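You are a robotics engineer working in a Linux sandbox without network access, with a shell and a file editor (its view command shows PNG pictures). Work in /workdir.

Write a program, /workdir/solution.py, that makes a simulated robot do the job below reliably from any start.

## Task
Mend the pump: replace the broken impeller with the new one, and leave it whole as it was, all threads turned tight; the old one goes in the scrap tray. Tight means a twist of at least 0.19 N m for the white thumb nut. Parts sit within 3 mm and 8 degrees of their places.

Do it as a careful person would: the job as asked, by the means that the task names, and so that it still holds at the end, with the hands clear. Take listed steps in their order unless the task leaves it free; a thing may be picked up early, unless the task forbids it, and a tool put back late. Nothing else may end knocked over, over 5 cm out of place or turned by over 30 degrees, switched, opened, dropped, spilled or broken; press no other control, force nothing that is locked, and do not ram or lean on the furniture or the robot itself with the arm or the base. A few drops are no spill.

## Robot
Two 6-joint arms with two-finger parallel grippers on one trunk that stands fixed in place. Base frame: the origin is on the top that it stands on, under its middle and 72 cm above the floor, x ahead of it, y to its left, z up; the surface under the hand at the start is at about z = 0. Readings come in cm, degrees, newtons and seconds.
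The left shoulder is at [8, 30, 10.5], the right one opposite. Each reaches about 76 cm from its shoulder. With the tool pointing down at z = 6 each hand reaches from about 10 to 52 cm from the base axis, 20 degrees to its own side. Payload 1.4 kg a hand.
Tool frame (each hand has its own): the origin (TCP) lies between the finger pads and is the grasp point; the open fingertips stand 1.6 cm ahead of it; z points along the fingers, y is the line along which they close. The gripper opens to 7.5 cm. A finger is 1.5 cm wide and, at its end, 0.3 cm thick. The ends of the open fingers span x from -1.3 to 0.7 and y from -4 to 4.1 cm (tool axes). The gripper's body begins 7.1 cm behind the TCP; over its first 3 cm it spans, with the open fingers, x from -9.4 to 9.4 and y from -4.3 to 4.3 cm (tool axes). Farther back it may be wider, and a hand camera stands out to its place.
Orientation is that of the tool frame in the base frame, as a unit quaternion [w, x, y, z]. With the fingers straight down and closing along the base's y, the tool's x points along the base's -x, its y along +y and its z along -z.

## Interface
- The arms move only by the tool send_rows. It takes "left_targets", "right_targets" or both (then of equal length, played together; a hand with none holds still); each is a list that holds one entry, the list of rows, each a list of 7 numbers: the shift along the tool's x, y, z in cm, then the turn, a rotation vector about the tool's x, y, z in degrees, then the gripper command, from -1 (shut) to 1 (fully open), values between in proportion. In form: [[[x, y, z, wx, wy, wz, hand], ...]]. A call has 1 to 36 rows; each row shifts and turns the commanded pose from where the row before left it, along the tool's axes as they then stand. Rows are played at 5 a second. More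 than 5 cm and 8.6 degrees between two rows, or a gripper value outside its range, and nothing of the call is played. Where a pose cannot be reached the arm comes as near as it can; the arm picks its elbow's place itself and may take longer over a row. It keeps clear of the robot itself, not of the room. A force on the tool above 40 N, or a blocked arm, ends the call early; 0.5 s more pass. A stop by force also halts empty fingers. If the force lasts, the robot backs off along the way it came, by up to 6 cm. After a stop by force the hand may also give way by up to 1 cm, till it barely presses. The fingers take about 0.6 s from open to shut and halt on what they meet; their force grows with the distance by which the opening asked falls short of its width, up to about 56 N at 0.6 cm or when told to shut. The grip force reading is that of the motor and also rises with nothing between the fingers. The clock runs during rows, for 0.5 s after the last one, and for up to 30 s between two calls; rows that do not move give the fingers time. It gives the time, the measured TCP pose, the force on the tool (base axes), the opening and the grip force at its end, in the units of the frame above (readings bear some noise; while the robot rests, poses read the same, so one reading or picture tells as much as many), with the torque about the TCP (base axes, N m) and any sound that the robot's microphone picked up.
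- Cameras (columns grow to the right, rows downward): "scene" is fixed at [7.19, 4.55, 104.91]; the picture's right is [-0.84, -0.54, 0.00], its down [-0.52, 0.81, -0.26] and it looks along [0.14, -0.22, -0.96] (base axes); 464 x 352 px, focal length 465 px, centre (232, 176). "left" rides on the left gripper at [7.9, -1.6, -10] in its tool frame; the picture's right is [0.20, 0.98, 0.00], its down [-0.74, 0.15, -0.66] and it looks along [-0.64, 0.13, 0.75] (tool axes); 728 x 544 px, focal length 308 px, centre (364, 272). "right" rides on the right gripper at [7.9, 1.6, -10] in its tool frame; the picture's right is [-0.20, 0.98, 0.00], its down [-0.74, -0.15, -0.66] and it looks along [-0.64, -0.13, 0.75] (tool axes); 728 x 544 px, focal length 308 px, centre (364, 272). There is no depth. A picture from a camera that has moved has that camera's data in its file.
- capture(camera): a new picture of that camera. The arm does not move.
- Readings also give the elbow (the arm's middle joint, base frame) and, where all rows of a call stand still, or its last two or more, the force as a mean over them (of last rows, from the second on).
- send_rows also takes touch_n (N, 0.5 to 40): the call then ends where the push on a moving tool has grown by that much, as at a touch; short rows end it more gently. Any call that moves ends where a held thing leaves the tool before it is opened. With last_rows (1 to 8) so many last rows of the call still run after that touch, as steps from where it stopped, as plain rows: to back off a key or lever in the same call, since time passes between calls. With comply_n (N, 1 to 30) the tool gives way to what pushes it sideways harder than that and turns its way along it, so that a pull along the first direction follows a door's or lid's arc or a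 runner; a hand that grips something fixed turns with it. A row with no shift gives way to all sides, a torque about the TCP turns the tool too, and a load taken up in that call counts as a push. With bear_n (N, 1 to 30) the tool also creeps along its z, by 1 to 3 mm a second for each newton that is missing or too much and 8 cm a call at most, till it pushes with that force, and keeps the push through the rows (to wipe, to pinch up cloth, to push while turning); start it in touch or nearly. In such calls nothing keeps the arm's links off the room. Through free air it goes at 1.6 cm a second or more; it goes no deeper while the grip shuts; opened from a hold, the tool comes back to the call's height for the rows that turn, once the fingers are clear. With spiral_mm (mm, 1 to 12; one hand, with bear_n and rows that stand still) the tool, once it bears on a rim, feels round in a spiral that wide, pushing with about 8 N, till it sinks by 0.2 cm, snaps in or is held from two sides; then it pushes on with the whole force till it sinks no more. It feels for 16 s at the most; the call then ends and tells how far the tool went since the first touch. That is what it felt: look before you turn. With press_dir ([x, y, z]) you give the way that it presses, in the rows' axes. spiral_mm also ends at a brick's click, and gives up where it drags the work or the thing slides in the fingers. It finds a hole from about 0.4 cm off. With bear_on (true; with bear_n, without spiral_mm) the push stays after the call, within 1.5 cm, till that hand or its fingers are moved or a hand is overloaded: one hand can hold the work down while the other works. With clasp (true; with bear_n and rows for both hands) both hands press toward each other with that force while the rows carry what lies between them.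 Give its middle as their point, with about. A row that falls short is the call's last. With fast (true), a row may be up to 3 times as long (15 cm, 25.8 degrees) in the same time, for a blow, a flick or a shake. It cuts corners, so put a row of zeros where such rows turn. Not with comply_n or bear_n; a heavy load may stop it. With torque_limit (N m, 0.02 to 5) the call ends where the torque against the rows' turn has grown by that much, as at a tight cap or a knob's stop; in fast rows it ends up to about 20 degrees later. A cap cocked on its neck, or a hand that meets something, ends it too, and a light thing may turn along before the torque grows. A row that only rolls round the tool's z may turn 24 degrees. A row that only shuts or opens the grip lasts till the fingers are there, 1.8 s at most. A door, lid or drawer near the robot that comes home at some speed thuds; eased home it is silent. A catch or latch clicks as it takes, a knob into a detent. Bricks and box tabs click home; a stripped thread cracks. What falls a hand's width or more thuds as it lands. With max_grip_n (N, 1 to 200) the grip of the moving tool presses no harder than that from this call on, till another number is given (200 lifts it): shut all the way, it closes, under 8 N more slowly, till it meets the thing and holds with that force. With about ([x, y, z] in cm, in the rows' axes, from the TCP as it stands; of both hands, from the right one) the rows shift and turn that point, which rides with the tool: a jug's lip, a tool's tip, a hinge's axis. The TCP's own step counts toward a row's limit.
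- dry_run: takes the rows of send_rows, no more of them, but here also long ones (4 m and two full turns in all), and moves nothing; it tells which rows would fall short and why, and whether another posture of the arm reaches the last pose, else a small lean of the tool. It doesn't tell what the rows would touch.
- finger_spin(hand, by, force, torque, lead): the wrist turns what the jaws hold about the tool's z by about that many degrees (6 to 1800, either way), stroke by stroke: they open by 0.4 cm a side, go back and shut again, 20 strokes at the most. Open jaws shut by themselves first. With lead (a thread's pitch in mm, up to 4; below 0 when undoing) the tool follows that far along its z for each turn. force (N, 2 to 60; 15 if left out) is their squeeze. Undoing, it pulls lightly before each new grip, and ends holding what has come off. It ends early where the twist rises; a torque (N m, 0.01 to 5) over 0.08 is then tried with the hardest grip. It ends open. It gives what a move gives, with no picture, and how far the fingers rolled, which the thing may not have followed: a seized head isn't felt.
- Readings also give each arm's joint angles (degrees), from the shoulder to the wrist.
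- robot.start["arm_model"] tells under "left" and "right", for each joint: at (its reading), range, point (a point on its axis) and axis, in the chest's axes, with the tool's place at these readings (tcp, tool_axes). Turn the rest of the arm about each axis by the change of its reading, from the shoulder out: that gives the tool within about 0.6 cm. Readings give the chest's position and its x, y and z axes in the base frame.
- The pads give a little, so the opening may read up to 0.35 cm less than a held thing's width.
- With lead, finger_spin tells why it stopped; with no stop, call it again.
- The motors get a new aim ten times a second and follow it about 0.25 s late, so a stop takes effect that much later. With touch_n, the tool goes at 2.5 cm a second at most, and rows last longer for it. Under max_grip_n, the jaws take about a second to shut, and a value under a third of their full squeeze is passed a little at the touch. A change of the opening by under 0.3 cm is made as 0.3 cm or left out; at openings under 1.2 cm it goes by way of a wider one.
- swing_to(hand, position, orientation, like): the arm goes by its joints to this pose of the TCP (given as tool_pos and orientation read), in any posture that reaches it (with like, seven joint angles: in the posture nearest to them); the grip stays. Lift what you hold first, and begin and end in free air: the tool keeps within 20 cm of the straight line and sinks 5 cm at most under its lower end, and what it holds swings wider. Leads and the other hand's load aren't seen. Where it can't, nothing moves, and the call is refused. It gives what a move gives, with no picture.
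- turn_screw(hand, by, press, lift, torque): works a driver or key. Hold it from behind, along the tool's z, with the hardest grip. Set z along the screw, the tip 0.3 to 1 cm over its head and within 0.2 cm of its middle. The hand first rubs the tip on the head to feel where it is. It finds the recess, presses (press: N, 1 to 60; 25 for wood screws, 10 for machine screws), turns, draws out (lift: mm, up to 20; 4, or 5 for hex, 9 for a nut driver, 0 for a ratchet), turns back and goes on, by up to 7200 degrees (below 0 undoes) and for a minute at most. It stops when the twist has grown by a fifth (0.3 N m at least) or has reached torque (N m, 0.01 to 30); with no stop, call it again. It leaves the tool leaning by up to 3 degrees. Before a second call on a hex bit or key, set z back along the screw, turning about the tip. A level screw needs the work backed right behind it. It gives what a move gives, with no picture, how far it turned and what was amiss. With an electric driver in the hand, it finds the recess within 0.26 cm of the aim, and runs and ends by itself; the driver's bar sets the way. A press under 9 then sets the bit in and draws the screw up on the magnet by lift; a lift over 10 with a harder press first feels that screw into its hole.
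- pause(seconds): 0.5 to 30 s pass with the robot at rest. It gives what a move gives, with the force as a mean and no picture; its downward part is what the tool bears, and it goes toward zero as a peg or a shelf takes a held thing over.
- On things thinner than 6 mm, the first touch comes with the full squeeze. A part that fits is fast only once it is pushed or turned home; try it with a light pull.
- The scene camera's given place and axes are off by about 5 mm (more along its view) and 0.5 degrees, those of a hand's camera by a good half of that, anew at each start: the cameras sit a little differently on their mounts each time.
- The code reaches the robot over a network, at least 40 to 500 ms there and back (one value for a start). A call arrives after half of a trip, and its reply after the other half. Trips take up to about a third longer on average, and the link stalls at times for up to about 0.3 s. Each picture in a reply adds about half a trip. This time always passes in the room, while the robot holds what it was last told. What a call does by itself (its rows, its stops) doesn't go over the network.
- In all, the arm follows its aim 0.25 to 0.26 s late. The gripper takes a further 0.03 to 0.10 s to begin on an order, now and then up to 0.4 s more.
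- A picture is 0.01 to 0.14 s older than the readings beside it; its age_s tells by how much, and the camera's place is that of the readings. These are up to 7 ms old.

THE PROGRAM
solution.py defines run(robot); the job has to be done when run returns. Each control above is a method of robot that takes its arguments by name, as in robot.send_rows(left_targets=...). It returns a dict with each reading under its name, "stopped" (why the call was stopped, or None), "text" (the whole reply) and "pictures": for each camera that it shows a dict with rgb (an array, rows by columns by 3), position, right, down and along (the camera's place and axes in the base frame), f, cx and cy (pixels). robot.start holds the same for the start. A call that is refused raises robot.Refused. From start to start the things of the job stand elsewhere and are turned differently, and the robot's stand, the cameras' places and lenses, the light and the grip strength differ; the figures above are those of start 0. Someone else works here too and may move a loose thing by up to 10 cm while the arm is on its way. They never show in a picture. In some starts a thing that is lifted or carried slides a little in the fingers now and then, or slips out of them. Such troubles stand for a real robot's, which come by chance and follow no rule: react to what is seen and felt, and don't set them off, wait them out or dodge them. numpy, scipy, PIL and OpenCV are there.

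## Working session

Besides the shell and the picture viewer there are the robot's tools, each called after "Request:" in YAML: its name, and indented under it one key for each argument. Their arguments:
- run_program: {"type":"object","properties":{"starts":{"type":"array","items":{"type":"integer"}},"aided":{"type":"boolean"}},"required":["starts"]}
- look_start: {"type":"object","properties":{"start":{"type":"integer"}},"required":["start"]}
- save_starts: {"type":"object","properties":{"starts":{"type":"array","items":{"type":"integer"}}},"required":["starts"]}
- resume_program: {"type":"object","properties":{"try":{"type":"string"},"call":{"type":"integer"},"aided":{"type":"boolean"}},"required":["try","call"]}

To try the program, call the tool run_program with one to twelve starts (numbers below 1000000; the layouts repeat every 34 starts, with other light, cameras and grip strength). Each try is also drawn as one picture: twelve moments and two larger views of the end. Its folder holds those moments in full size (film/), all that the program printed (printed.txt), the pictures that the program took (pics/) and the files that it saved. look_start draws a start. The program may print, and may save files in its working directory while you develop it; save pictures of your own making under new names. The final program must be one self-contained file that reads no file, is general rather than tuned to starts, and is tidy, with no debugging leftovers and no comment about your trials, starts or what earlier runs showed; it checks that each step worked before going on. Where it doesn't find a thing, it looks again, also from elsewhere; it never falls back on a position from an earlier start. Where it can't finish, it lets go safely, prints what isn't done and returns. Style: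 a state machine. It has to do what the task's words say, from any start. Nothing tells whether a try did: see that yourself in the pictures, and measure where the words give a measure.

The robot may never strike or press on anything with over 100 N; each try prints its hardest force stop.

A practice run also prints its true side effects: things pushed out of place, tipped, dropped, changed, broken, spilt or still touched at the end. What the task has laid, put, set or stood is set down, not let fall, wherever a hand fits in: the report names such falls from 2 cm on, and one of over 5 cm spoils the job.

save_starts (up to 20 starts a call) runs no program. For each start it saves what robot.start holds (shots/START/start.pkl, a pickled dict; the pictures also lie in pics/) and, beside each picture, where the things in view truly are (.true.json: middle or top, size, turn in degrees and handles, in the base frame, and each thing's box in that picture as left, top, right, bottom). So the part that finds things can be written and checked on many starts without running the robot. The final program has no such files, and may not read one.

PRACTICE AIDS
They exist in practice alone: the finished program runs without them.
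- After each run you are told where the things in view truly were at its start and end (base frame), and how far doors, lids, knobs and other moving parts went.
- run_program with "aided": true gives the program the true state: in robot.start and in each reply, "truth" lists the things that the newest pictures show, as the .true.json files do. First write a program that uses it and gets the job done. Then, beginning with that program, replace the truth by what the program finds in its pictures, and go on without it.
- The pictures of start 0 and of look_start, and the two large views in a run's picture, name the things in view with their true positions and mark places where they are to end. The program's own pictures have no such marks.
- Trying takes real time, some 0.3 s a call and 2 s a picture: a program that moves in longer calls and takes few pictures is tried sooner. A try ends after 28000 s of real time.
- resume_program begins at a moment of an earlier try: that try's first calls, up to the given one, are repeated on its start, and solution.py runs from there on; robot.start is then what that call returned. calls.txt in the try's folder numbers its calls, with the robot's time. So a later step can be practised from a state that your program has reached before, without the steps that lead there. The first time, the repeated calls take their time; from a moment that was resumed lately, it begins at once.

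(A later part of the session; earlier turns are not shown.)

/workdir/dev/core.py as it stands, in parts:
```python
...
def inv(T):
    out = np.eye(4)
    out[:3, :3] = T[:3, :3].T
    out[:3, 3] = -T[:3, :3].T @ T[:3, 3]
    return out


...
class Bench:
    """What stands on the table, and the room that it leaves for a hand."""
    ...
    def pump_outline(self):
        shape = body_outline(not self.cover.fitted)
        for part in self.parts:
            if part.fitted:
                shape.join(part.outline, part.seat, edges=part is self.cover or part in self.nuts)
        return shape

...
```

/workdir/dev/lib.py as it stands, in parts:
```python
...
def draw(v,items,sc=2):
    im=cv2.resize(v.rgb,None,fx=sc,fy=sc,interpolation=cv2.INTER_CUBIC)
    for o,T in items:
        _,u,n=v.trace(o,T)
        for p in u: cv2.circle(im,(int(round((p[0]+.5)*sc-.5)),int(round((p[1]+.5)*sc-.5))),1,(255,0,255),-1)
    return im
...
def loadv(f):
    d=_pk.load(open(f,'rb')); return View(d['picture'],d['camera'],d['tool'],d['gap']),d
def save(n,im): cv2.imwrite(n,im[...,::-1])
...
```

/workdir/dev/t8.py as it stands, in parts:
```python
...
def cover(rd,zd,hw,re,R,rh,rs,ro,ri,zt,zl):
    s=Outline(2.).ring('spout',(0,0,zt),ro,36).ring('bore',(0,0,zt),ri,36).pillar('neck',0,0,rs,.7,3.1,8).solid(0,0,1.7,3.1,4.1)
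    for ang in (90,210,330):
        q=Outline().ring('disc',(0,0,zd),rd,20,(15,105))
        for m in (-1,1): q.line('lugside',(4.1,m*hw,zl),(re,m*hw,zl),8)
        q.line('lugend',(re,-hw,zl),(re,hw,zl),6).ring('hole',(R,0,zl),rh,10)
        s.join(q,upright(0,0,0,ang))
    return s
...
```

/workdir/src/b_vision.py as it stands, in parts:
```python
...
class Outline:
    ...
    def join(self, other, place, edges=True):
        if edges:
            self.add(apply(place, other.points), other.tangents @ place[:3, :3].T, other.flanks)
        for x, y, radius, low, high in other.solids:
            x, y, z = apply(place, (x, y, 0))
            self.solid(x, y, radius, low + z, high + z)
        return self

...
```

```bash
cd /workdir && for s in 1021 1023 1026 1031 1046; do echo "#### $s"; awk '/== back_off/{for(i=NR-7;i<NR;i++)print L[i]; c=9} c>0{print; c--} {L[NR]=$0}' runs/037_start$s/log.txt | cut -c1-230 | head -62; done
```

```text
#### 1021
== fit_cap #224 t=645.7
  #227 see cap 0.84 n=55 (40.05 -7.06 -0.00 | -0.0 -0.0 -107.3) | 
  #229 see cap 0.69 n=55 (39.95 -6.98 -0.10 | -0.0 -0.0 -107.3) | 
  #232 t=661.1 shut (39.94 -6.99 0.22 | 0.3 -0.0 33.9) lag=[ 0.08 -0.2  -0.28] F=[-2.8 -1.8  1. ] Tz=0.03 gap=1.53   | 
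  #235 see load 0.74 n=35 (18.79 -5.43 12.50 | -1.1 0.9 -78.0) | 
  #235 slid (0.46, 0.67, array([ 0.27,  0.55, -0.56, -1.78,  1.08,  0.01]))
fit_cap: the cap has slid in the fingers
== back_off #235 t=668.0
== put_in_order #236 t=670.4
  #238 see load 0.76 n=33 (40.76 -6.63 2.63 | -2.2 0.5 -107.2) | 
  #238   firm (0.52, 0.64, array([ 0.44,  0.28, -0.49, -2.16,  0.99, -0.01]))
  #240 t=681.2 touch (40.05 -7.16 0.39 | 2.6 -1.5 33.9) lag=[-0.   -0.13 -0.41] F=[-0.1  0.4  1.9] Tz=-0.07 gap=1.53   | 
  #241 t=683.0 touch (40.00 -7.16 0.22 | 2.6 -1.5 33.9) lag=[-0.01  0.   -0.  ] F=[0.2 0.3 1.6] Tz=-0.09 gap=1.53 stopped in row 5 (right hand): the force on the tool changed by as muc  | 
  #243 see cap 0.82 n=55 (40.24 -7.04 -0.25 | -0.0 -0.0 -107.4) | 
== fit_cap #243 t=685.6
  #246 see cap 0.84 n=55 (40.07 -7.10 -0.13 | -0.0 -0.0 -107.4) | 
#### 1023
  #335 see pump 0.77 n=238 (26.92 -6.65 -0.08 | 0.1 0.0 -98.6) | 
  #335 see seated 0.98 n=59 (32.25 -7.47 8.40 | 0.1 -0.1 -98.6) | 
  #335 proud [-0.01 -0.01 -0.02  0.05  0.1  -0.  ]
== screw_on_nut #335 t=855.5
  #338   made out []
  #338 pic thumb nut 2
screw_on_nut: the thumb nut 2 is not where it was
== back_off #338 t=861.1
== put_in_order #340 t=867.5
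  #343   made out [(0.66, 0.13, 0, array([32.3, -7.8])), (0.56, 0.5, 90, array([24.8, -9.4])), (0.53, 0.5, 90, array([ 27.6, -12.3])), (0.53, 0.5, 90, array([ 27.7, -12.4])), (0.53, 0.5, 90, array([ 27.2, -13.9])), (0.45, 0.5, 90,
  #343 pic search
  #345   made out [(0.74, 0.09, 0, array([ 40.5, -21.2])), (0.74, 0.09, 0, array([ 40.5, -21.2])), (0.74, 0.09, 0, array([ 40.5, -21.2])), (0.47, 0.13, 38, array([ 41.4, -21.7])), (0.51, 0.35, 38, array([ 40.9, -21.7])), (0.45, 0.
  #345 see search 0.85 n=61 (40.49 -21.22 0.03 | -0.0 -0.0 45.1) | 
  #347   made out [(0.77, 0.09, 0, array([ 40.6, -21.3])), (0.77, 0.09, 0, array([ 40.6, -21.3])), (0.74, 0.17, 0, array([32.1, -7.8])), (0.52, 0.46, 38, array([ 41. , -21.3])), (0.39, 0.12, 38, array([ 41.6, -21.2])), (0.5, 0.58,
  #347 see search 0.90 n=60 (40.55 -21.26 0.07 | 0.0 -0.0 45.1) | 
== screw_on_nut #347 t=889.2
#### 1026
  #101 t=313.8 pull (15.68 -2.70 9.89 | -0.0 -0.9 170.8) lag=[-0.15  0.25  0.32] F=[ -1.1  -3.3 -11.8] Tz=-0.07 gap=2.35   | 
  #103 t=320.9 stroke (15.74 -2.66 9.76 | 0.0 -1.1 170.4) lag=[-0.21  0.19 -0.04] F=[ 0.3 -2.  -0.2] Tz=-0.07 gap=2.35   | 
  #104 t=322.2 pull (15.67 -2.56 10.15 | 0.2 -0.8 171.1) lag=[-0.14  0.1   0.07] F=[-2.  -2.7 -1.1] Tz=0.0 gap=2.35   | 
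  #105 t=323.4 pull (15.53 -2.64 10.28 | 0.2 -0.8 171.3) lag=[-0.01  0.17  0.18] F=[-0.4 -0.3 -1.8] Tz=-0.04 gap=2.35   | 
  #106 t=324.8 pull (15.58 -2.69 10.54 | 0.0 -0.7 171.1) lag=[-0.06  0.22  0.16] F=[-0.3 -0.1 -1.5] Tz=0.0 gap=2.35   | 
  #108 t=332.0 dropped (29.42 9.32 2.73 | -0.3 0.7 -0.4) lag=[-0. -0. -0.] F=[ 0.5 -0.1  0. ] Tz=-0.03 gap=0.0 stopped in row 16 (right hand): the held thing left the tool; the comm  | 
take_off_nut: the thumb nut 2 slipped out of the fingers
== back_off #108 t=332.0
== put_in_order #110 t=336.6
  #113   made out [(0.68, 0.5, 38, array([48.7, -4.5])), (0.62, 0.5, 38, array([50.4,  9. ])), (0.58, 0.5, 38, array([48.7, -0.2])), (0.57, 0.5, 38, array([48.7, -0.1])), (0.56, 0.5, 38, array([48.8, -0.2])), (0.55, 0.5, 38, array
  #113 see search 0.68 n=74 (22.03 12.64 1.11 | -90.0 -90.0 102.2) | 
  #115   made out [(0.85, 0.5, 90, array([ 8.8, 25.7])), (0.56, 0.5, 38, array([32.6, 21.4])), (0.55, 0.5, 38, array([32.6, 21.3])), (0.54, 0.5, 38, array([32.5, 22.1])), (0.51, 0.5, 90, array([22.1, 12.6])), (0.51, 0.5, 90, array
  #115 see search 0.64 n=74 (22.11 12.55 1.34 | -90.0 -90.0 160.8) | 
== take_off_nut #115 t=349.1
  #118 see pump 0.89 n=262 (20.60 -4.48 -0.15 | -0.3 0.3 -51.4) | 
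  #121 t=365.9 stroke (21.28 -9.70 8.89 | -0.4 -0.1 151.0) lag=[0.11 0.08 0.06] F=[-0.7  0.6  0.2] Tz=-0.06 gap=2.38   | 
== screw_on_nut #342 t=830.3
  #342 retrieve (357, 42, 1.0, 93, -33, 78, array([ 36. , -17.5]))
  #344 trim [-0.64  0.44  0.19  1.4  -0.58  2.5 ]
  #347   made out [(0.45, 0.17, 90, array([23.2, 12.4])), (0.41, 0.17, 90, array([23.8, 12.3])), (0.3, 0.5, 90, array([22.4, 15.9]))]
  #347 see thumb nut 2 0.57 n=60 (23.25 12.37 1.41 | -90.0 -90.0 105.0) | 
  #351 t=872.1 shut (23.18 13.23 1.23 | -0.7 -27.7 -3.3) lag=[-0.38 -0.35 -0.5 ] F=[-0.3 -3.   0.8] Tz=0.03 gap=0.2   | 
screw_on_nut: the fingers did not get the thumb nut 2
== back_off #352 t=875.5
== put_in_order #354 t=878.7
  #357   made out [(0.81, 0.29, 0, array([16.7,  9.1])), (0.7, 0.32, 0, array([22.5,  8.5])), (0.7, 0.32, 0, array([22.5,  8.5])), (0.63, 0.43, 180, array([22.5,  8.6])), (0.63, 0.43, 180, array([22.5,  8.6])), (0.52, 0.31, 38, ar
  #357 see search 0.85 n=60 (22.54 8.54 -0.11 | 0.0 0.0 105.0) | 
  #359   made out [(0.82, 0.31, 0, array([16.6,  9.2])), (0.82, 0.31, 0, array([16.6,  9.2])), (0.65, 0.13, 0, array([24.3, -1.3])), (0.64, 0.26, 180, array([22.5,  8.7])), (0.64, 0.26, 180, array([22.5,  8.7])), (0.64, 0.26, 180,
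  #359 see search 0.83 n=78 (22.53 8.72 1.68 | -0.0 0.0 135.0) | 
== screw_on_nut #359 t=892.5
  #362 trim [-0.62  0.41  0.25 -0.07 -0.15 -0.68]
  #365 trim [-0.53  0.26 -0.62 -0.3  -0.91  0.15]
#### 1031
  #230 see cap 0.61 n=44 (39.74 3.40 0.64 | 0.0 -0.0 -70.3) | 
  #233 see cap 0.91 n=54 (39.88 4.10 0.31 | 0.0 -0.0 -70.3) | 
  #235 see cap 0.89 n=54 (39.63 4.27 0.30 | 0.0 -0.0 -70.3) | 
  #238 t=647.3 shut (39.64 4.24 0.58 | -0.0 -0.1 64.7) lag=[ 0.11  0.04 -0.41] F=[-1.4 -1.2  2.8] Tz=0.06 gap=1.52   | 
  #241 see load 0.76 n=34 (24.83 -12.43 12.47 | 1.1 0.7 -106.2) | 
  #241 slid (0.52, 0.69, array([ 0.49,  0.3 , -0.56,  0.66,  1.03,  0.01]))
fit_cap: the cap has slid in the fingers
== back_off #241 t=654.0
== put_in_order #242 t=656.3
  #244 see load 0.76 n=33 (40.44 -1.03 3.20 | -0.2 -0.5 -55.4) | 
  #244   firm (0.6, 0.62, array([-0.05,  0.13, -0.2 ,  0.02, -0.  ,  0.  ]))
  #246 t=666.5 touch (40.41 -1.29 0.59 | -0.2 -0.6 79.6) lag=[ 0.  0. -0.] F=[-0.5 -0.3  1.3] Tz=-0.01 gap=1.52 stopped in row 14 (right hand): the force on the tool changed by as mu  | 
  #248 see cap 0.91 n=54 (40.42 -0.97 0.11 | 0.0 -0.0 -55.3) | 
== fit_cap #248 t=669.2
  #251 see cap 0.89 n=54 (40.27 -0.95 0.11 | 0.0 -0.0 -55.3) | 
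  #253 see cap 0.91 n=54 (40.25 -1.03 0.10 | 0.0 -0.0 -55.3) | 
== screw_on_nut #389 t=994.8
  #391 trim [-0.83 -0.58  0.4   1.03 -0.35  2.87]
  #394 see thumb nut 2 0.95 n=60 (16.64 1.61 0.26 | 0.0 -0.0 52.3) | 
  #396 see thumb nut 2 0.93 n=60 (16.56 1.62 0.28 | 0.1 -0.0 52.3) | 
  #399 t=1012.5 shut (16.56 1.58 0.81 | -0.1 -0.0 62.1) lag=[-0.06  0.08 -0.01] F=[-0.6 -3.3  0.8] Tz=0.03 gap=2.38   | 
  #400 t=1014.2 dropped (16.58 1.68 2.08 | -0.1 -0.0 62.1) lag=[ 0. -0. -0.] F=[ 1.   1.1 -2.3] Tz=0.05 gap=0.0 stopped in row 4 (right hand): the held thing left the tool; the comma  | 
screw_on_nut: the thumb nut 2 slipped out of the fingers
== back_off #400 t=1014.2
== put_in_order #402 t=1019.4
  #405   made out [(0.79, 0.07, 0, array([16.8,  1.5])), (0.79, 0.07, 0, array([16.8,  1.5])), (0.71, 0.07, 38, array([17.5,  0.9])), (0.7, 0.07, 38, array([17.5,  0.9])), (0.5, 0.08, 38, array([17.7,  1.2])), (0.47, 0.14, 180, ar
  #405 see search 0.95 n=60 (16.75 1.47 0.20 | -0.0 0.0 52.3) | 
  #407   made out [(0.74, 0.06, 0, array([16.8,  1.4])), (0.74, 0.06, 0, array([16.8,  1.4])), (0.73, 0.06, 38, array([17.7,  1.5])), (0.68, 0.06, 38, array([17.7,  1.2])), (0.63, 0.06, 38, array([17.6,  1.1])), (0.41, 0.16, 180, 
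  #407 see search 0.87 n=60 (16.83 1.44 0.14 | -0.0 -0.0 52.3) | 
== screw_on_nut #407 t=1038.2
  #410   made out [(0.83, 0.21, 0, array([16.7,  1.5])), (0.53, 1.0, 38, array([16.9,  2. ])), (0.53, 1.01, 38, array([17.1,  1.9])), (0.44, 1.04, 90, array([17.3,  2.2])), (0.42, 1.0, 38, array([16.9,  2.1])), (0.42, 1.04, 90, ar
  #410 see thumb nut 2 0.98 n=60 (16.68 1.52 0.33 | 0.0 -0.0 52.3) | 
#### 1046
  #208 proud [-0.02  0.   -0.02  0.19 -0.12 -0.52]
== fit_cap #208 t=615.3
  #211 see cap 0.65 n=54 (36.02 9.56 -0.25 | -0.0 -0.0 -151.0) | 
  #213 see cap 0.76 n=54 (36.11 9.46 -0.41 | -0.0 -0.1 -151.0) | 
  #216 t=631.0 shut (36.16 9.43 -0.11 | -0.0 -0.2 -54.7) lag=[-0.05  0.15 -0.49] F=[ 0.  -0.3  3. ] Tz=-0.01 gap=1.58   | 
  #218 t=634.8 dropped (34.72 8.78 6.52 | -0.4 -0.3 -56.0) lag=[-0.  0. -0.] F=[ 0.7 -1.1  0.4] Tz=0.01 gap=0.0 stopped in row 4 (left hand): the held thing left the tool; the comman  | 
fit_cap: the cap slipped out of the fingers
== back_off #218 t=634.8
== put_in_order #219 t=636.0
  #222   made out [(0.5, 0.5, 90, array([38.4,  7.5])), (0.5, 0.5, 90, array([38.4,  7.5])), (0.48, 0.5, 0, array([38. ,  7.8])), (0.48, 0.5, 0, array([38. ,  7.8])), (0.48, 0.5, 0, array([38. ,  7.8])), (0.45, 0.5, 90, array([25.
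  #222 see search 0.64 n=55 (38.42 7.50 0.73 | -90.0 -90.0 117.8) | 
  #224   made out [(0.54, 0.5, 0, array([38.1,  8.1]))]
  #224 see search 0.69 n=54 (38.07 8.06 -0.03 | -0.0 0.0 -152.3) | 
== fit_cap #224 t=648.4
  #227   made out [(0.49, 0.5, 0, array([37.8,  7.9])), (0.49, 0.5, 90, array([38.3,  7.4])), (0.37, 0.5, 90, array([38.3,  8.3])), (0.39, 0.99, 180, array([37.7,  7.9])), (0.37, 1.04, 90, array([37.3,  8.4]))]
  #227 see cap 0.67 n=54 (37.80 7.86 -0.06 | -0.0 -0.0 -152.3) | 
  #278 height 1.38
  #280 t=764.0 righted (15.57 14.60 10.72 | -0.2 -0.6 -58.6) lag=[-0.05  0.04 -0.03] F=[-2.5  2.6  3.7] Tz=-0.03 gap=3.39   | 
  #280 height 1.33
  #285 see load 0.73 n=154 (15.39 14.64 10.06 | 0.7 0.0 -154.5) | 
  #285   firm (0.54, 0.58, array([ 0.02, -0.07, -0.05,  0.15,  0.04, -0.07]))
  #285 see pump 0.52 n=106 (15.75 14.26 -0.02 | -1.8 -2.4 -154.5) | 
fit_cover: the pump is not where it was
== back_off #285 t=770.9
== survey #286 t=776.0
  #287 scene pump [(0.46, '(15.00 14.87 0.24 | -0.3 -0.1 26.5)')]
  #287 scrap tray (0.66, 0.79, array([[  0.09,  -1.  ,   0.  ,  18.  ],
       [  1.  ,   0.09,   0.  , -16.5 ],
       [  0.  ,   0.  ,   1.  ,   0.  ],
       [  0.  ,   0.  ,   0.  ,   1.  ]]))
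  #287 spares tray (0.38, 0.22, array([[ 1.,  0.,  0., 20.],
       [ 0.,  1.,  0., 39.],
       [ 0.  ,  0.  ,  1.  ,  0.  ],
       [ 0.  ,  0.  ,  0.  ,  1.  ]]))
== get_ready #293 t=791.3
  #297 see first 0.44 n=107 (15.37 15.17 -0.24 | 2.1 -3.0 25.4) | 
  #299 see first 0.50 n=130 (15.65 14.40 0.22 | -0.2 1.1 25.6) | 
  #301 see first 0.46 n=116 (16.06 14.47 -0.32 | -4.4 -1.7 25.7) | 
get_ready: the left camera does not find the pump
== back_off #301 t=815.5
== survey #302 t=819.2
  #303 scene pump [(0.49, '(15.04 14.80 -0.03 | 0.0 -0.2 -154.5)')]
  #303 scrap tray (0.66, 0.79, array([[  1.  ,  -0.09,   0.  ,  18.  ],
       [  0.09,   1.  ,   0.  , -16.5 ],
       [  0.  ,   0.  ,   1.  ,   0.  ],
       [  0.  ,   0.  ,   0.  ,   1.  ]]))
  #303 spares tray (0.45, 0.26, array([[ 1.,  0.,  0., 20.],
       [ 0.,  1.,  0., 39.],
  #350 see pump 0.78 n=228 (15.96 14.04 0.06 | -0.7 -0.2 -152.4) | 
  #350 see seated 0.78 n=181 (15.93 14.17 7.96 | 0.2 -0.3 -152.2) | 
  #350 proud [-0.01 -0.02 -0.   -0.01  0.39  0.23]
== screw_on_nut #350 t=919.3
  #353   made out []
  #353 pic thumb nut 1
screw_on_nut: the thumb nut 1 is not where it was
== back_off #353 t=925.7
== put_in_order #355 t=932.1
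  #358   made out [(0.72, 0.07, 0, array([28.4, 23.1])), (0.72, 0.07, 0, array([28.4, 23.1])), (0.69, 0.15, 0, array([35.9, 21.7])), (0.69, 0.15, 0, array([35.9, 21.7])), (0.69, 0.15, 0, array([35.9, 21.7])), (0.6, 0.07, 38, array
  #358 see search 0.83 n=60 (29.02 10.31 0.05 | -0.0 -0.0 -69.3) | 
  #360   made out [(0.74, 0.22, 0, array([35.9, 21.5])), (0.74, 0.22, 0, array([35.9, 21.5])), (0.68, 0.13, 0, array([29.1, 10.1])), (0.68, 0.13, 0, array([29.1, 10.1])), (0.68, 0.13, 0, array([29.1, 10.1])), (0.51, 0.39, 38, arra
  #360 see search 0.88 n=60 (29.05 10.11 0.23 | -0.0 -0.0 -69.3) | 
== screw_on_nut #360 t=945.7
```

```bash
cd /workdir && cat dev/show.py | head -30; sed -n 1,101p src/c_shapes.py | grep -n -A14 "def cap_outline\|def nut_outline"; cat dev/t82.py; sed -n '/== fit_cover/,/== screw_on_nut/p' runs/037_start1046/log.txt | grep -v "^ *\[" | cut -c1-200 | head -90
```

```text
# show.py out file:shape ... draws the saved fit (P) on saved views
from lib import *
import sys,glob
B=Bench()
def shape(n):
    b=Bench()
    if n.startswith('pump'):
        for p in b.parts: p.fitted=False
        for ch in n[4:]:
            {'c':b.cover,'1':b.nuts[0],'2':b.nuts[1],'3':b.nuts[2],'k':b.cap,'i':b.new}[ch].fitted=True
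        return b.pump_outline()
    return dict(nut=B.nuts[0].outline,cap=B.cap.outline,cover=B.cover.outline,new=B.new.outline,old=B.old.outline,none=Outline().ring((0,0,0),0.01,1))[n]
def pic(spec,sc=1):
    f,n,*box=spec.split(':'); f=sorted(glob.glob(f))[0]; v,d=loadv(f)
    im=draw(v,[(shape(n),d['P'])] if d['P'] is not None else [],sc if not box else 3)
    if box:
        h=int(box[0]); c=v.project(apply(d['P'],shape(n).middle)).astype(int); c=np.clip(c,h,v.size-h)*3
        im=im[c[1]-3*h:c[1]+3*h,c[0]-3*h:c[0]+3*h]; im=cv2.resize(im,(544,544),interpolation=cv2.INTER_AREA)
        im=np.pad(im,((0,0),(92,92),(0,0)))
    im=np.ascontiguousarray(im); cv2.putText(im,f.split('runs/')[-1],(5,15),0,0.5,(0,255,0),1); return im
if __name__=='__main__':
    ims=[pic(s) for s in sys.argv[2:]]; c=int(sys.argv[1])
    while len(ims)%c: ims.append(0*ims[0])
    save('/tmp/m.png',np.vstack([np.hstack(ims[i:i+c]) for i in range(0,len(ims),c)]))
41:def nut_outline():
42-    shape = Outline(1.0, (0, 1.5)).ring((0, 0, 1.5), 1.26, 30).ring((0, 0, 1.5), 0.29, 10)  # top and hole
43-    shape.ring((0, 0, 0.48), 1.26, 26).pillar(0, 0, 1.27, 0.5, 1.45, 3)  # grip
44-    return shape.ring((0, 0, 0), 0.65, 16).ring((0, 0, 0), 0.29, 10).pillar(0, 0, 0.65, 0.04, 0.45, 2)  # neck
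45-
46-
47:def cap_outline():
48-    shape = Outline(0.75, (0,)).ring((0, 0, 1.5), 0.67, 24).ring((0, 0, 0.02), 0.85, 28).ring((0, 0, 0.02), 0.3, 12)
49-    return shape.pillar(0, 0, 0.84, 0.06, 1.25, 7).solid(0, 0, 0.62, 1.2, 1.46)
50-
51-
52-def impeller_outline(vanes):
53-    shape = Outline(1.5).ring((0, 0, 0.25), 2.9, 48).ring((0, 0, 0), 2.9, 48).solid(0, 0, 2.86, 0.02, 0.23)  # disc
54-    shape.ring((0, 0, 3), 0.85, 20).ring((0, 0, 3), 0.42, 10).pillar(0, 0, 0.85, 1.4, 2.9, 6)  # hub
55-    vane = Outline()
56-    for y in (-0.13, 0.13):
57-        vane.line((1.0, y, 1.17), (2.8, y, 1.05), 6)
58-    for place in turned(vanes):
59-        shape.join(vane, place)
60-    return shape.solid(0, 0, 0.81, 0.02, 1.4)
61-
"""consistency of in-hand fits within one grip, for a model. usage: part runs-glob"""
import sys
from t66 import *
def grips(d,state):
    L=open(d+'/log.txt').read().split('\n'); on=False; cur=[]; out=[]
    for l in L:
        if l.startswith('=='): on=l.split()[1]==state; n0=int(l.split()[2][1:])
        if on and ' shut ' in l: cur=[]; out.append(cur)
        if on and 'see load' in l: cur.append(int(l.split()[0][1:]))
    return [g for g in out if len(g)>2]
def held_fits(d,g,outline,hold):
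    res=[]
    for n in g[:5]:
        try: v,D=loadv(f'{d}/v{n:03d}_load.pkl')
        except FileNotFoundError: continue
        if not res: first=inv(v.tool)@D['P']
        prior=v.tool@first
        depths=v.depths(apply(prior,outline.middle),np.linspace(-0.5,0.5,5))
        fit=v.find(outline,prior,(0.4,0.4,0.4,0.3,0.3,1),10,depths)
        free=v.refine(outline,fit.place,fit.place,(1,1,1,8,8,8))
        G=inv(v.tool@inv(LEANING))
        res.append((*(G@fit.place)[:3,3],fit.score,fit.support,free.support-fit.support,*displacement(fit.place,free.place,outline.middle)[3:5],*(G@D['P'])[:3,3]))
    return np.array(res)
if __name__=='__main__':
    state,k={'new':('fit_new_impeller','new'),'cap':('fit_cap','cap'),'cover':('fit_cover','cover')}[sys.argv[1]]
    p=getattr(Bench(),k); S=[]
    for d in sorted(glob.glob(sys.argv[2])):
        for g in grips(d,state)[:1]:
            r=held_fits(d,g,p.outline,p.hold)
            if len(r): print(d[5:],'mean',r[:,:3].mean(0),'range',np.ptp(r[:,:3],axis=0),'score %.2f sup %.2f gain %.2f'%tuple(r[:,3:6].mean(0)),'tilt',r[:,6:8].mean(0).round(1),'old mean',r[:,8:].mean(0),'range',np.ptp(r[:,8:],axis=0))
== fit_cover #249 t=692.6
  #251 trim [ 0.03 -0.17  0.77  0.62 -0.38  0.46]
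  #254 see cover 0.94 n=191 (26.92 0.64 -0.06 | 0.1 0.3 169.8) | 
  #256 see cover 0.92 n=164 (26.96 0.69 -0.05 | 0.1 0.3 169.8) | 
  #258 t=709.9 shut (26.93 0.63 1.37 | 0.2 0.2 -94.8) lag=[ 0.06  0.09 -0.04] F=[-0.5 -0.5  3.2] Tz=0.03 gap=3.39   | 
  #261 see load 0.87 n=154 (25.78 1.81 9.59 | -0.9 0.5 173.2) | 
  #261   firm (0.67, 0.68, array([-0.01, -0.04, -0.01, -0.06,  0.19,  0.08]))
  #263 see load 0.75 n=154 (15.97 14.00 13.07 | -0.9 0.3 -155.3) | 
  #263   firm (0.58, 0.58, array([ 0.03, -0.08, -0.06, -0.02,  0.03,  0.14]))
  #263 see pump 0.80 n=128 (15.87 14.38 -0.07 | 0.4 -0.0 -154.3) | 
  #267 see load 0.78 n=154 (15.78 14.39 10.03 | 0.2 0.1 -154.6) | 
  #267   firm (0.59, 0.59, array([ 0.02, -0.07, -0.06, -0.  ,  0.03,  0.14]))
  #267 see pump 0.53 n=105 (15.82 14.30 0.06 | 0.0 0.0 -154.1) | 
  #267 lined (array([-0.01, -0.1 ,  2.07, -0.17,  0.01, -0.46]), 725.8)
  #270 see load 0.77 n=154 (15.80 14.30 9.72 | 0.1 0.0 -154.6) | 
  #270   firm (0.58, 0.58, array([ 0.03, -0.07, -0.06, -0.01,  0.  ,  0.14]))
  #270 see pump 0.55 n=89 (15.80 14.28 0.03 | -1.7 -2.7 -154.5) | 
  #270 lined (array([-0.27,  0.4 ,  1.8 , -0.15,  0.02, -0.09]), 731.0)
  #276 sunk (array([-0.01, -0.02,  1.35,  0.25,  0.24,  0.15]), array([-1.4, -1. , 12.3]))
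  #277 t=744.2 press (15.41 14.61 10.73 | -0.1 -0.1 -58.9) lag=[ 0.07 -0.11 -0.19] F=[-0.7 -0.2  8.4] Tz=-0.01 gap=3.39   | 
  #277 height 1.35
  #278 t=761.3 press (15.45 14.91 10.76 | -3.4 -2.2 -58.6) lag=[ 0.04 -0.42 -0.37] F=[-0.7 -2.4  8.4] Tz=0.04 gap=3.39  {'the left tool went since the first touch': [-0.06, 0.23, 0.11]} | 
  #278 height 1.38
  #280 t=764.0 righted (15.57 14.60 10.72 | -0.2 -0.6 -58.6) lag=[-0.05  0.04 -0.03] F=[-2.5  2.6  3.7] Tz=-0.03 gap=3.39   | 
  #280 height 1.33
  #285 see load 0.73 n=154 (15.39 14.64 10.06 | 0.7 0.0 -154.5) | 
  #285   firm (0.54, 0.58, array([ 0.02, -0.07, -0.05,  0.15,  0.04, -0.07]))
  #285 see pump 0.52 n=106 (15.75 14.26 -0.02 | -1.8 -2.4 -154.5) | 
fit_cover: the pump is not where it was
== back_off #285 t=770.9
== survey #286 t=776.0
  #287 scene pump [(0.46, '(15.00 14.87 0.24 | -0.3 -0.1 26.5)')]
  #287 scrap tray (0.66, 0.79, array([[  0.09,  -1.  ,   0.  ,  18.  ],
  #287 spares tray (0.38, 0.22, array([[ 1.,  0.,  0., 20.],
  #291 spares tray (0.38, 0.21, array([[ 1.,  0.,  0., 20.],
  #293 spares tray (0.98, 0.83, array([[ 1.  , -0.09,  0.  , 19.  ],
== get_ready #293 t=791.3
  #297 see first 0.44 n=107 (15.37 15.17 -0.24 | 2.1 -3.0 25.4) | 
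  #299 see first 0.50 n=130 (15.65 14.40 0.22 | -0.2 1.1 25.6) | 
  #301 see first 0.46 n=116 (16.06 14.47 -0.32 | -4.4 -1.7 25.7) | 
get_ready: the left camera does not find the pump
== back_off #301 t=815.5
== survey #302 t=819.2
  #303 scene pump [(0.49, '(15.04 14.80 -0.03 | 0.0 -0.2 -154.5)')]
  #303 scrap tray (0.66, 0.79, array([[  1.  ,  -0.09,   0.  ,  18.  ],
  #303 spares tray (0.45, 0.26, array([[ 1.,  0.,  0., 20.],
  #307 spares tray (0.45, 0.26, array([[ 1.,  0.,  0., 20.],
  #309 spares tray (0.98, 0.83, array([[ 1.  , -0.09,  0.  , 19.  ],
== get_ready #309 t=833.5
  #313 see first 0.63 n=134 (15.81 14.34 -0.08 | 0.5 0.5 -154.4) | 
  #315 see first 0.76 n=123 (15.72 14.53 0.12 | 0.1 0.0 -152.4) | 
  #317 see first 0.57 n=119 (16.24 14.10 0.13 | -0.5 -1.1 -152.8) | 
== put_in_order #317 t=856.1
  #319 see load 0.87 n=154 (26.97 0.94 3.71 | 1.0 -0.2 170.3) | 
  #319   firm (0.65, 0.7, array([-0.  , -0.02,  0.  ,  0.14, -0.01, -0.22]))
  #321 t=868.3 touch (27.01 0.66 1.64 | 0.5 0.0 -94.3) lag=[-0.  0.  0.] F=[-2.   2.  -1.3] Tz=-0.01 gap=3.39 stopped in row 8 (left hand): the force on the tool changed by as much  | 
  #323 see cover 0.95 n=189 (27.10 0.76 0.13 | -0.3 -0.1 170.2) | 
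== fit_cover #323 t=871.2
  #326 see cover 0.92 n=190 (27.14 0.84 -0.05 | -0.1 -0.0 170.3) | 
  #328 see cover 0.90 n=163 (27.10 0.83 -0.03 | -0.0 0.0 170.2) | 
  #331 t=885.3 shut (27.02 0.85 1.32 | 0.2 0.2 -94.2) lag=[ 0.08 -0.2  -0.26] F=[ 4.5 -2.2  5.8] Tz=-0.02 gap=3.39   | 
  #334 see load 0.83 n=154 (25.75 1.86 9.89 | -0.9 0.2 174.1) | 
  #334   firm (0.65, 0.66, array([-0.01, -0.13,  0.04, -0.09,  0.04, -0.46]))
  #336 see load 0.74 n=154 (15.71 13.65 12.98 | -0.4 0.1 -153.6) | 
  #336   firm (0.56, 0.57, array([ 0.09, -0.14, -0.01,  0.05, -0.05, -0.32]))
  #336 see pump 0.77 n=137 (15.99 14.10 -0.01 | 0.2 -0.4 -152.5) | 
  #339 see load 0.77 n=154 (15.80 14.11 10.26 | 0.2 0.3 -152.3) | 
  #339   firm (0.57, 0.58, array([ 0.09, -0.15, -0.02,  0.08, -0.06, -0.29]))
  #339 see pump 0.63 n=112 (15.90 14.09 0.00 | -0.0 -0.0 -152.4) | 
  #339 lined (array([ 0.07, -0.07,  2.36, -0.32, -0.19,  0.06]), 899.3)
  #343 see load 0.75 n=154 (15.89 14.10 9.64 | 0.2 0.3 -152.1) | 
  #343   firm (0.57, 0.58, array([ 0.09, -0.14, -0.01,  0.07, -0.06, -0.32]))
  #343 see pump 0.55 n=101 (15.93 14.07 -0.00 | -0.4 -0.1 -152.4) | 
  #343 lined (array([ 0.03,  0.02,  1.74, -0.31, -0.23,  0.27]), 904.9)
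  #346 sunk (array([ 0.01, -0.05,  1.2 , -0.37, -0.13,  0.28]), array([ 0.9, -0.8, -0.1]))
  #347 t=914.0 press (15.83 14.32 9.75 | 0.2 0.6 -56.0) lag=[ 0.21 -0.13 -0.17] F=[ 0.3 -2.1  1.1] Tz=0.0 gap=3.39   | 
  #347 height 0.5
  #348 t=916.4 press (15.83 14.29 9.29 | -0.0 0.5 -55.9) lag=[ 0.22 -0.11 -0.29] F=[-1.  -0.2 11.2] Tz=0.0 gap=3.39   | 
  #348 height 0.05
  #350 see pump 0.78 n=228 (15.96 14.04 0.06 | -0.7 -0.2 -152.4) | 
  #350 see seated 0.78 n=181 (15.93 14.17 7.96 | 0.2 -0.3 -152.2) | 
  #350 proud [-0.01 -0.02 -0.   -0.01  0.39  0.23]
== screw_on_nut #350 t=919.3
```

```bash
cd /workdir && cat > dev/t87.py <<'E'
from t66 import *
from show import shape
ims=[]
for f in sys.argv[1:]:
    d=f.rsplit('/',1)[0]; n=int(f.rsplit('/',1)[1][1:4]); v,D=loadv(f)
    b=Bench()
    for p in b.parts: p.fitted=False
    b.new.fitted=b.cap.fitted=True
    s=b.pump_outline(); L=loadv(f.replace('pump','load'))[1]['P']
    s.join(b.cover.outline,inv(D['P'])@L,edges=False)
    ims.append(draw(v,[(s,D['P'])],1))
save('/tmp/m.png',np.vstack([np.hstack(ims[i:i+2]) for i in range(0,len(ims),2)]))
E
python3 dev/t87.py runs/037_start1046/v{263,267,270,343}_pump.pkl; sed -n 1,286p src/b_vision.py
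```

```text
# ---------------------------------------------------------------- outlines in pictures

class Outline:
    """Points and tangents along a thing's edges, and upright cylinders that may hide them."""

    def __init__(self, middle=0.0, mouths=()):
        self.mouths = mouths  # the heights at which a hole along its axis opens
        self.points = np.zeros((0, 3))
        self.tangents = np.zeros((0, 3))
        self.flanks = np.zeros(0)  # how far a point stands aside from its axis, as seen by the eye
        self.solids = []
        self.middle = np.array([0, 0, middle], float)

    @property
    def size(self):
        return float(np.linalg.norm(self.points - self.middle, axis=1).mean())

    def add(self, points, tangents, flanks=0.0):
        self.points = np.vstack([self.points, points])
        self.tangents = np.vstack([self.tangents, tangents])
        self.flanks = np.concatenate([self.flanks, np.zeros(len(points)) + flanks])
        return self

    def ring(self, centre, radius, count, arc=(0, 360)):
        a = np.radians(arc[0] + (np.arange(count) + 0.5) / count * (arc[1] - arc[0]))
        rim = np.stack([np.cos(a), np.sin(a), 0 * a], 1)
        return self.add(np.add(centre, radius * rim), np.cross([0, 0, 1], rim))

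    def line(self, a, b, count, flank=0.0):
        a, b = np.array(a, float), np.array(b, float)
        t = (np.arange(count)[:, None] + 0.5) / count
        return self.add(a + t * (b - a), np.tile((b - a) / norm(b - a), (count, 1)), flank)

    def box(self, x0, x1, y0, y1, z, spacing, corner=0.0):
        for y in (y0, y1):
            self.line((x0 + corner, y, z), (x1 - corner, y, z), int((x1 - x0) / spacing))
        for x in (x0, x1):
            self.line((x, y0 + corner, z), (x, y1 - corner, z), int((y1 - y0) / spacing))
        return self

    def solid(self, x, y, radius, low, high):
        self.solids.append((x, y, radius, low, high))
        return self

    def pillar(self, x, y, radius, low, high, count):
        """An upright cylinder and its two flanks."""
        for flank in (-radius, radius):
            self.line((x, y, low), (x, y, high), count, flank)
        return self.solid(x, y, radius - 0.04, low, high)

    def join(self, other, place, edges=True):
        if edges:
            self.add(apply(place, other.points), other.tangents @ place[:3, :3].T, other.flanks)
        for x, y, radius, low, high in other.solids:
            x, y, z = apply(place, (x, y, 0))
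            self.solid(x, y, radius, low + z, high + z)
        return self

    def seen_from(self, eye):
        sight = eye[:2] - self.points[:, :2]
        reach = np.maximum(np.linalg.norm(sight, axis=1), 1e-6)
        sine = np.clip(self.flanks / reach, -1, 1)[:, None]
        aside = (sight[:, ::-1] * (-1, 1) * np.sqrt(1 - sine ** 2) + sight * sine) / reach[:, None]
        return self.points + np.pad(aside * self.flanks[:, None], ((0, 0), (0, 1)))


def behind_cylinders(points, eye, solids):
    sight = eye - points
    hidden = np.zeros(len(points), bool)
    flat = sight[:, :2]
    rise = np.where(np.abs(sight[:, 2]) < 1e-6, 1e-6, sight[:, 2])
    for x, y, radius, low, high in solids:
        levels = (low - points[:, 2]) / rise, (high - points[:, 2]) / rise
        first, last = np.maximum(np.minimum(*levels), 0.003), np.minimum(np.maximum(*levels), 1.0)
        start = points[:, :2] - (x, y)
        t = -(start * flat).sum(1) / ((flat * flat).sum(1) + 1e-9)
        t = np.clip(t, first, np.maximum(first, last))
        hidden |= (last > first) & (np.linalg.norm(start + t[:, None] * flat, axis=1) < radius)
    return hidden


def behind_fingers(points, eye, gap):
    """Which points (tool axes) the fingers or the gripper's body hide from the eye."""
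    hidden = np.zeros(len(points), bool)
    sight = eye - points
    pieces = [[(0, 0, 1, -6.3), (1, 0, 0, 1.5)]]
    for side in (-1, 1):
        common = [(1, 0, 0, 0.7), (0, -side, 0, 0.05 - gap / 2), (0, 0, 1, 1.7), (-1, 0, 0.95, 2.1)]
        pieces.append(common + [(0, side, 0.2, gap / 2 + 0.66)])
        pieces.append(common + [(0, side, 0.43, gap / 2 + 0.36), (0, 0, 1, -0.8)])
    for planes in pieces:
        planes = np.array(planes, float)
        room = planes[:, 3] - points @ planes[:, :3].T
        rate = sight @ planes[:, :3].T
        t = room / np.where(np.abs(rate) < 1e-9, 1e-9, rate)
        enter = np.where(rate < 0, t, 0).max(1)
        leave = np.where(rate >= 0, t, 1).min(1)
        hidden |= leave > np.maximum(enter, 0) + 0.002
    return hidden


class Fit(NamedTuple):
    place: np.ndarray
    count: int      # of the outline's points that are in view
    score: float    # the share of them that lie on edges
    support: float  # the same, weighted by how near and clear the edges are


def best_of(fits):
    return max(fits, key=lambda fit: fit.support)


class View:
    """A picture with its camera's pose; for a hand's camera also the tool's pose and opening."""

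    def __init__(self, picture, camera=None, tool=None, gap=None):
        self.rgb = np.ascontiguousarray(picture["rgb"])
        self.camera = camera_pose(picture) if camera is None else camera
        self.tool, self.gap = tool, gap
        self.f = picture["f"]
        self.centre = np.array([picture["cx"], picture["cy"]]) - 0.5
        self.size = np.array(self.rgb.shape[1::-1])

    @cached_property
    def smooth(self):
        return cv2.GaussianBlur(self.rgb.astype(np.float32), (0, 0), 0.8)

    @cached_property
    def slopes(self):
        toned = 16 * np.sqrt(self.smooth + 12)
        return cv2.Sobel(toned, cv2.CV_32F, 1, 0) / 8, cv2.Sobel(toned, cv2.CV_32F, 0, 1) / 8

    @property
    def eye(self):
        return self.camera[:3, 3]

    def project(self, points):
        q = (np.asarray(points) - self.eye) @ self.camera[:3, :3]
        return self.centre + self.f * q[..., :2] / np.maximum(q[..., 2:], 0.1)

    def ray(self, pixels):
        q = (np.asarray(pixels, float) - self.centre) / self.f
        return np.concatenate([q, np.ones(q.shape[:-1] + (1,))], -1) @ self.camera[:3, :3].T

    def depths(self, point, distances):
        """Steps for find, along the line of sight to a point."""
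        sight = (point - self.eye) / norm(point - self.eye)
        return [np.concatenate([distance * sight, np.zeros(3)]) for distance in distances]

    def slant(self, point):
        """The angle between the line of sight to a point and the vertical."""
        sight = self.eye - point
        return bearing((sight[2], norm(sight[:2])))

    def shows(self, points):
        """Which points lie in the picture and clear of the hand."""
        pixels = self.project(points)
        seen = ((pixels > 3) & (pixels < self.size - 4)).all(1)
        if self.tool is not None:
            back = inv(self.tool)
            seen &= ~behind_fingers(apply(back, points), apply(back, self.eye), self.gap)
        return seen

    def colours(self, points):
        """The logarithms of red, green and blue at a list or grid of points."""
        pixels = self.project(points).astype(np.float32)
        colours = cv2.remap(self.smooth, pixels.reshape(len(pixels), -1, 2), None, cv2.INTER_LINEAR)
        return np.log(colours + 10).reshape(*pixels.shape[:-1], 3)

    def hues(self, points):
        """Those of red to green and of blue to green."""
        return self.colours(points) @ [(1, 0), (-1, -1), (0, 1)]

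    def filled(self, outline, place):
        """How bright the mouth of a thing's hole is against its rim: near 0 if the hole is there, 0.5 if none shows."""
        eye = apply(inv(place), self.eye) - outline.middle
        for z in outline.mouths:
            if eye[2] * np.sign(z - outline.middle[2]) > 0.3 * norm(eye):
                rings = (apply(place, [(*polar(radius, a), z) for a in range(0, 360, 30)]) for radius in (0.1, 0.48))
                hole, rim = (np.median(self.colours(ring).mean(1)) for ring in rings)
                return min(float(np.exp(hole - rim)), 1.2)
        return 0.5

    def trace(self, outline, place):
        """The visible points of an outline: their places, pixels and normals in the picture."""
        eye = apply(inv(place), self.eye)
        points = outline.seen_from(eye)
        seen = self.shows(apply(place, points)) & ~behind_cylinders(points, eye, outline.solids)
        points = points[seen]
        pixels = self.project(apply(place, points))
        along = self.project(apply(place, points + 0.01 * outline.tangents[seen])) - pixels
        along /= np.linalg.norm(along, axis=1, keepdims=True) + 1e-12
        return points, pixels, along[:, ::-1] * (-1, 1)

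    @cached_property
    def edge_maps(self):
        """For twelve directions: how clear an edge lies within a pixel or two."""
        gx, gy = self.slopes
        xx, yy, xy = (gx * gx).mean(2), (gy * gy).mean(2), (gx * gy).mean(2)
        maps = []
        for angle in range(0, 180, 15):
            c, s = polar(1, angle).astype(np.float32)
            across = np.maximum(c * c * xx + 2 * c * s * xy + s * s * yy, 0)
            edge = np.maximum(np.sqrt(across) - 1.5 * np.sqrt(np.maximum(xx + yy - across, 0)), 0)
            edge = cv2.dilate(edge / (edge + 3.5), np.ones((3, 3), np.uint8))
            maps.append(cv2.GaussianBlur(edge, (0, 0), 1.5))
        return np.array(maps)

    def nearest_edges(self, pixels, normals, reach):
        """How far along each normal the likeliest edge lies, and how clear it is (0 to 1)."""
        steps = np.arange(-reach - 0.5, reach + 0.51, 0.5)
        grid = (pixels[:, None] + steps[:, None] * normals[:, None]).astype(np.float32)
        gx, gy = (cv2.remap(g, grid, None, cv2.INTER_CUBIC) for g in self.slopes)
        nx, ny = normals[:, 0, None, None], normals[:, 1, None, None]
        across = np.sqrt(((gx * nx + gy * ny) ** 2).mean(2))
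        along = np.sqrt(((gy * nx - gx * ny) ** 2).mean(2))
        mid = across[:, 1:-1]
        peak = (mid >= across[:, :-2]) & (mid > across[:, 2:]) & (mid > 2 * along[:, 1:-1]) & (mid > 1.2)
        merit = peak * mid / (mid + 5) * np.exp(-(steps[1:-1] / reach) ** 2)
        best, rows = merit.argmax(1) + 1, np.arange(len(pixels))
        a, b, c = (across[rows, best + k] for k in (-1, 0, 1))
        between = np.clip(0.5 * (a - c) / (a - 2 * b + c - 1e-9), -1, 1)
        return steps[best] + 0.5 * between, (merit.max(1) > 0) * b / (b + 5)

    def refine(self, outline, place, prior, sigma, reaches=(4, 3, 2, 1.5)):
        """Draw an outline onto the picture's edges; sigma is how far it may lie from the prior."""
        stiffness = 1 / np.square(sigma)
        small = np.array([1e-3] * 3 + [1e-2] * 3)
        for reach in reaches:
            points, pixels, normals = self.trace(outline, place)
            if len(points) < 8:
                break
            away, weight = self.nearest_edges(pixels, normals, reach)
            goal = pixels + away[:, None] * normals

            def miss(T):
                return ((self.project(apply(T, points)) - goal) * normals).sum(1)

            slope = np.stack([(miss(displaced(place, d, outline.middle)) - miss(place)) / d.sum()
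                              for d in np.diag(small)], 1)
            for _ in range(4):
                error = miss(place)
                w = weight / (1 + (error / (0.35 * reach)) ** 2) ** 2
                drift = displacement(prior, place, outline.middle)
                step = np.linalg.solve(slope.T @ (slope * w[:, None]) + np.diag(stiffness),
                                       -slope.T @ (w * error) - stiffness * drift)
                place = displaced(place, step, outline.middle)
        return self.judge(outline, place)

    def judge(self, outline, place):
        _, pixels, normals = self.trace(outline, place)
        if len(pixels) < 8:
            return Fit(place, 0, 0.0, 0.0)
        away, weight = self.nearest_edges(pixels, normals, 1.5)
        score = float(np.mean((weight > 0) & (np.abs(away) < 1.0)))
        return Fit(place, len(pixels), score, float(np.mean(np.sqrt(weight) * np.exp(-away ** 2))))

    def crosswise(self, outline, place):
        """The support of those edges alone that run across most of the others; one straight line gives none."""
        _, pixels, normals = self.trace(outline, place)
        if len(pixels) < 8:
            return 0.0
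        away, weight = self.nearest_edges(pixels, normals, 1.5)
        across = (normals @ np.linalg.eigh(normals.T @ normals)[1][:, 0]) ** 2
        return float(np.average(np.sqrt(weight) * np.exp(-away ** 2), weights=across + 1e-9))

    def candidates(self, outline, guesses, reach, level, least=12):
        """Slide the outline over the picture from each guess, level or across the sight; the best poses come first."""
        reach, stride = int(reach), 2 if reach > 20 else 1
        maps = np.pad(self.edge_maps, ((0, 0), (reach, reach), (reach, reach)))
        found = []
        for guess in guesses:
            _, pixels, normals = self.trace(outline, guess)
            if len(pixels) < 12:
                continue
            bins = np.round(np.arctan2(normals[:, 1], normals[:, 0]) * 12 / np.pi).astype(int) % 12
            total = sum(maps[k, y:y + 2 * reach + 1:stride, x:x + 2 * reach + 1:stride]
                        for k, (x, y) in zip(bins, np.round(pixels).astype(int))) / max(len(pixels), least)
            row, column = np.unravel_index(total.argmax(), total.shape)
            middle = apply(guess, outline.middle)
            ray, sight = self.ray(self.project(middle) + stride * np.array([column, row]) - reach), middle - self.eye
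            normal = np.array([0, 0, -1]) if level else sight
            moved = ray * (normal @ sight) / max(normal @ ray, 1e-3)
            found.append((float(total[row, column]), shifted(guess, moved - sight)))
        return [place for _, place in sorted(found, key=lambda item: -item[0])]
```

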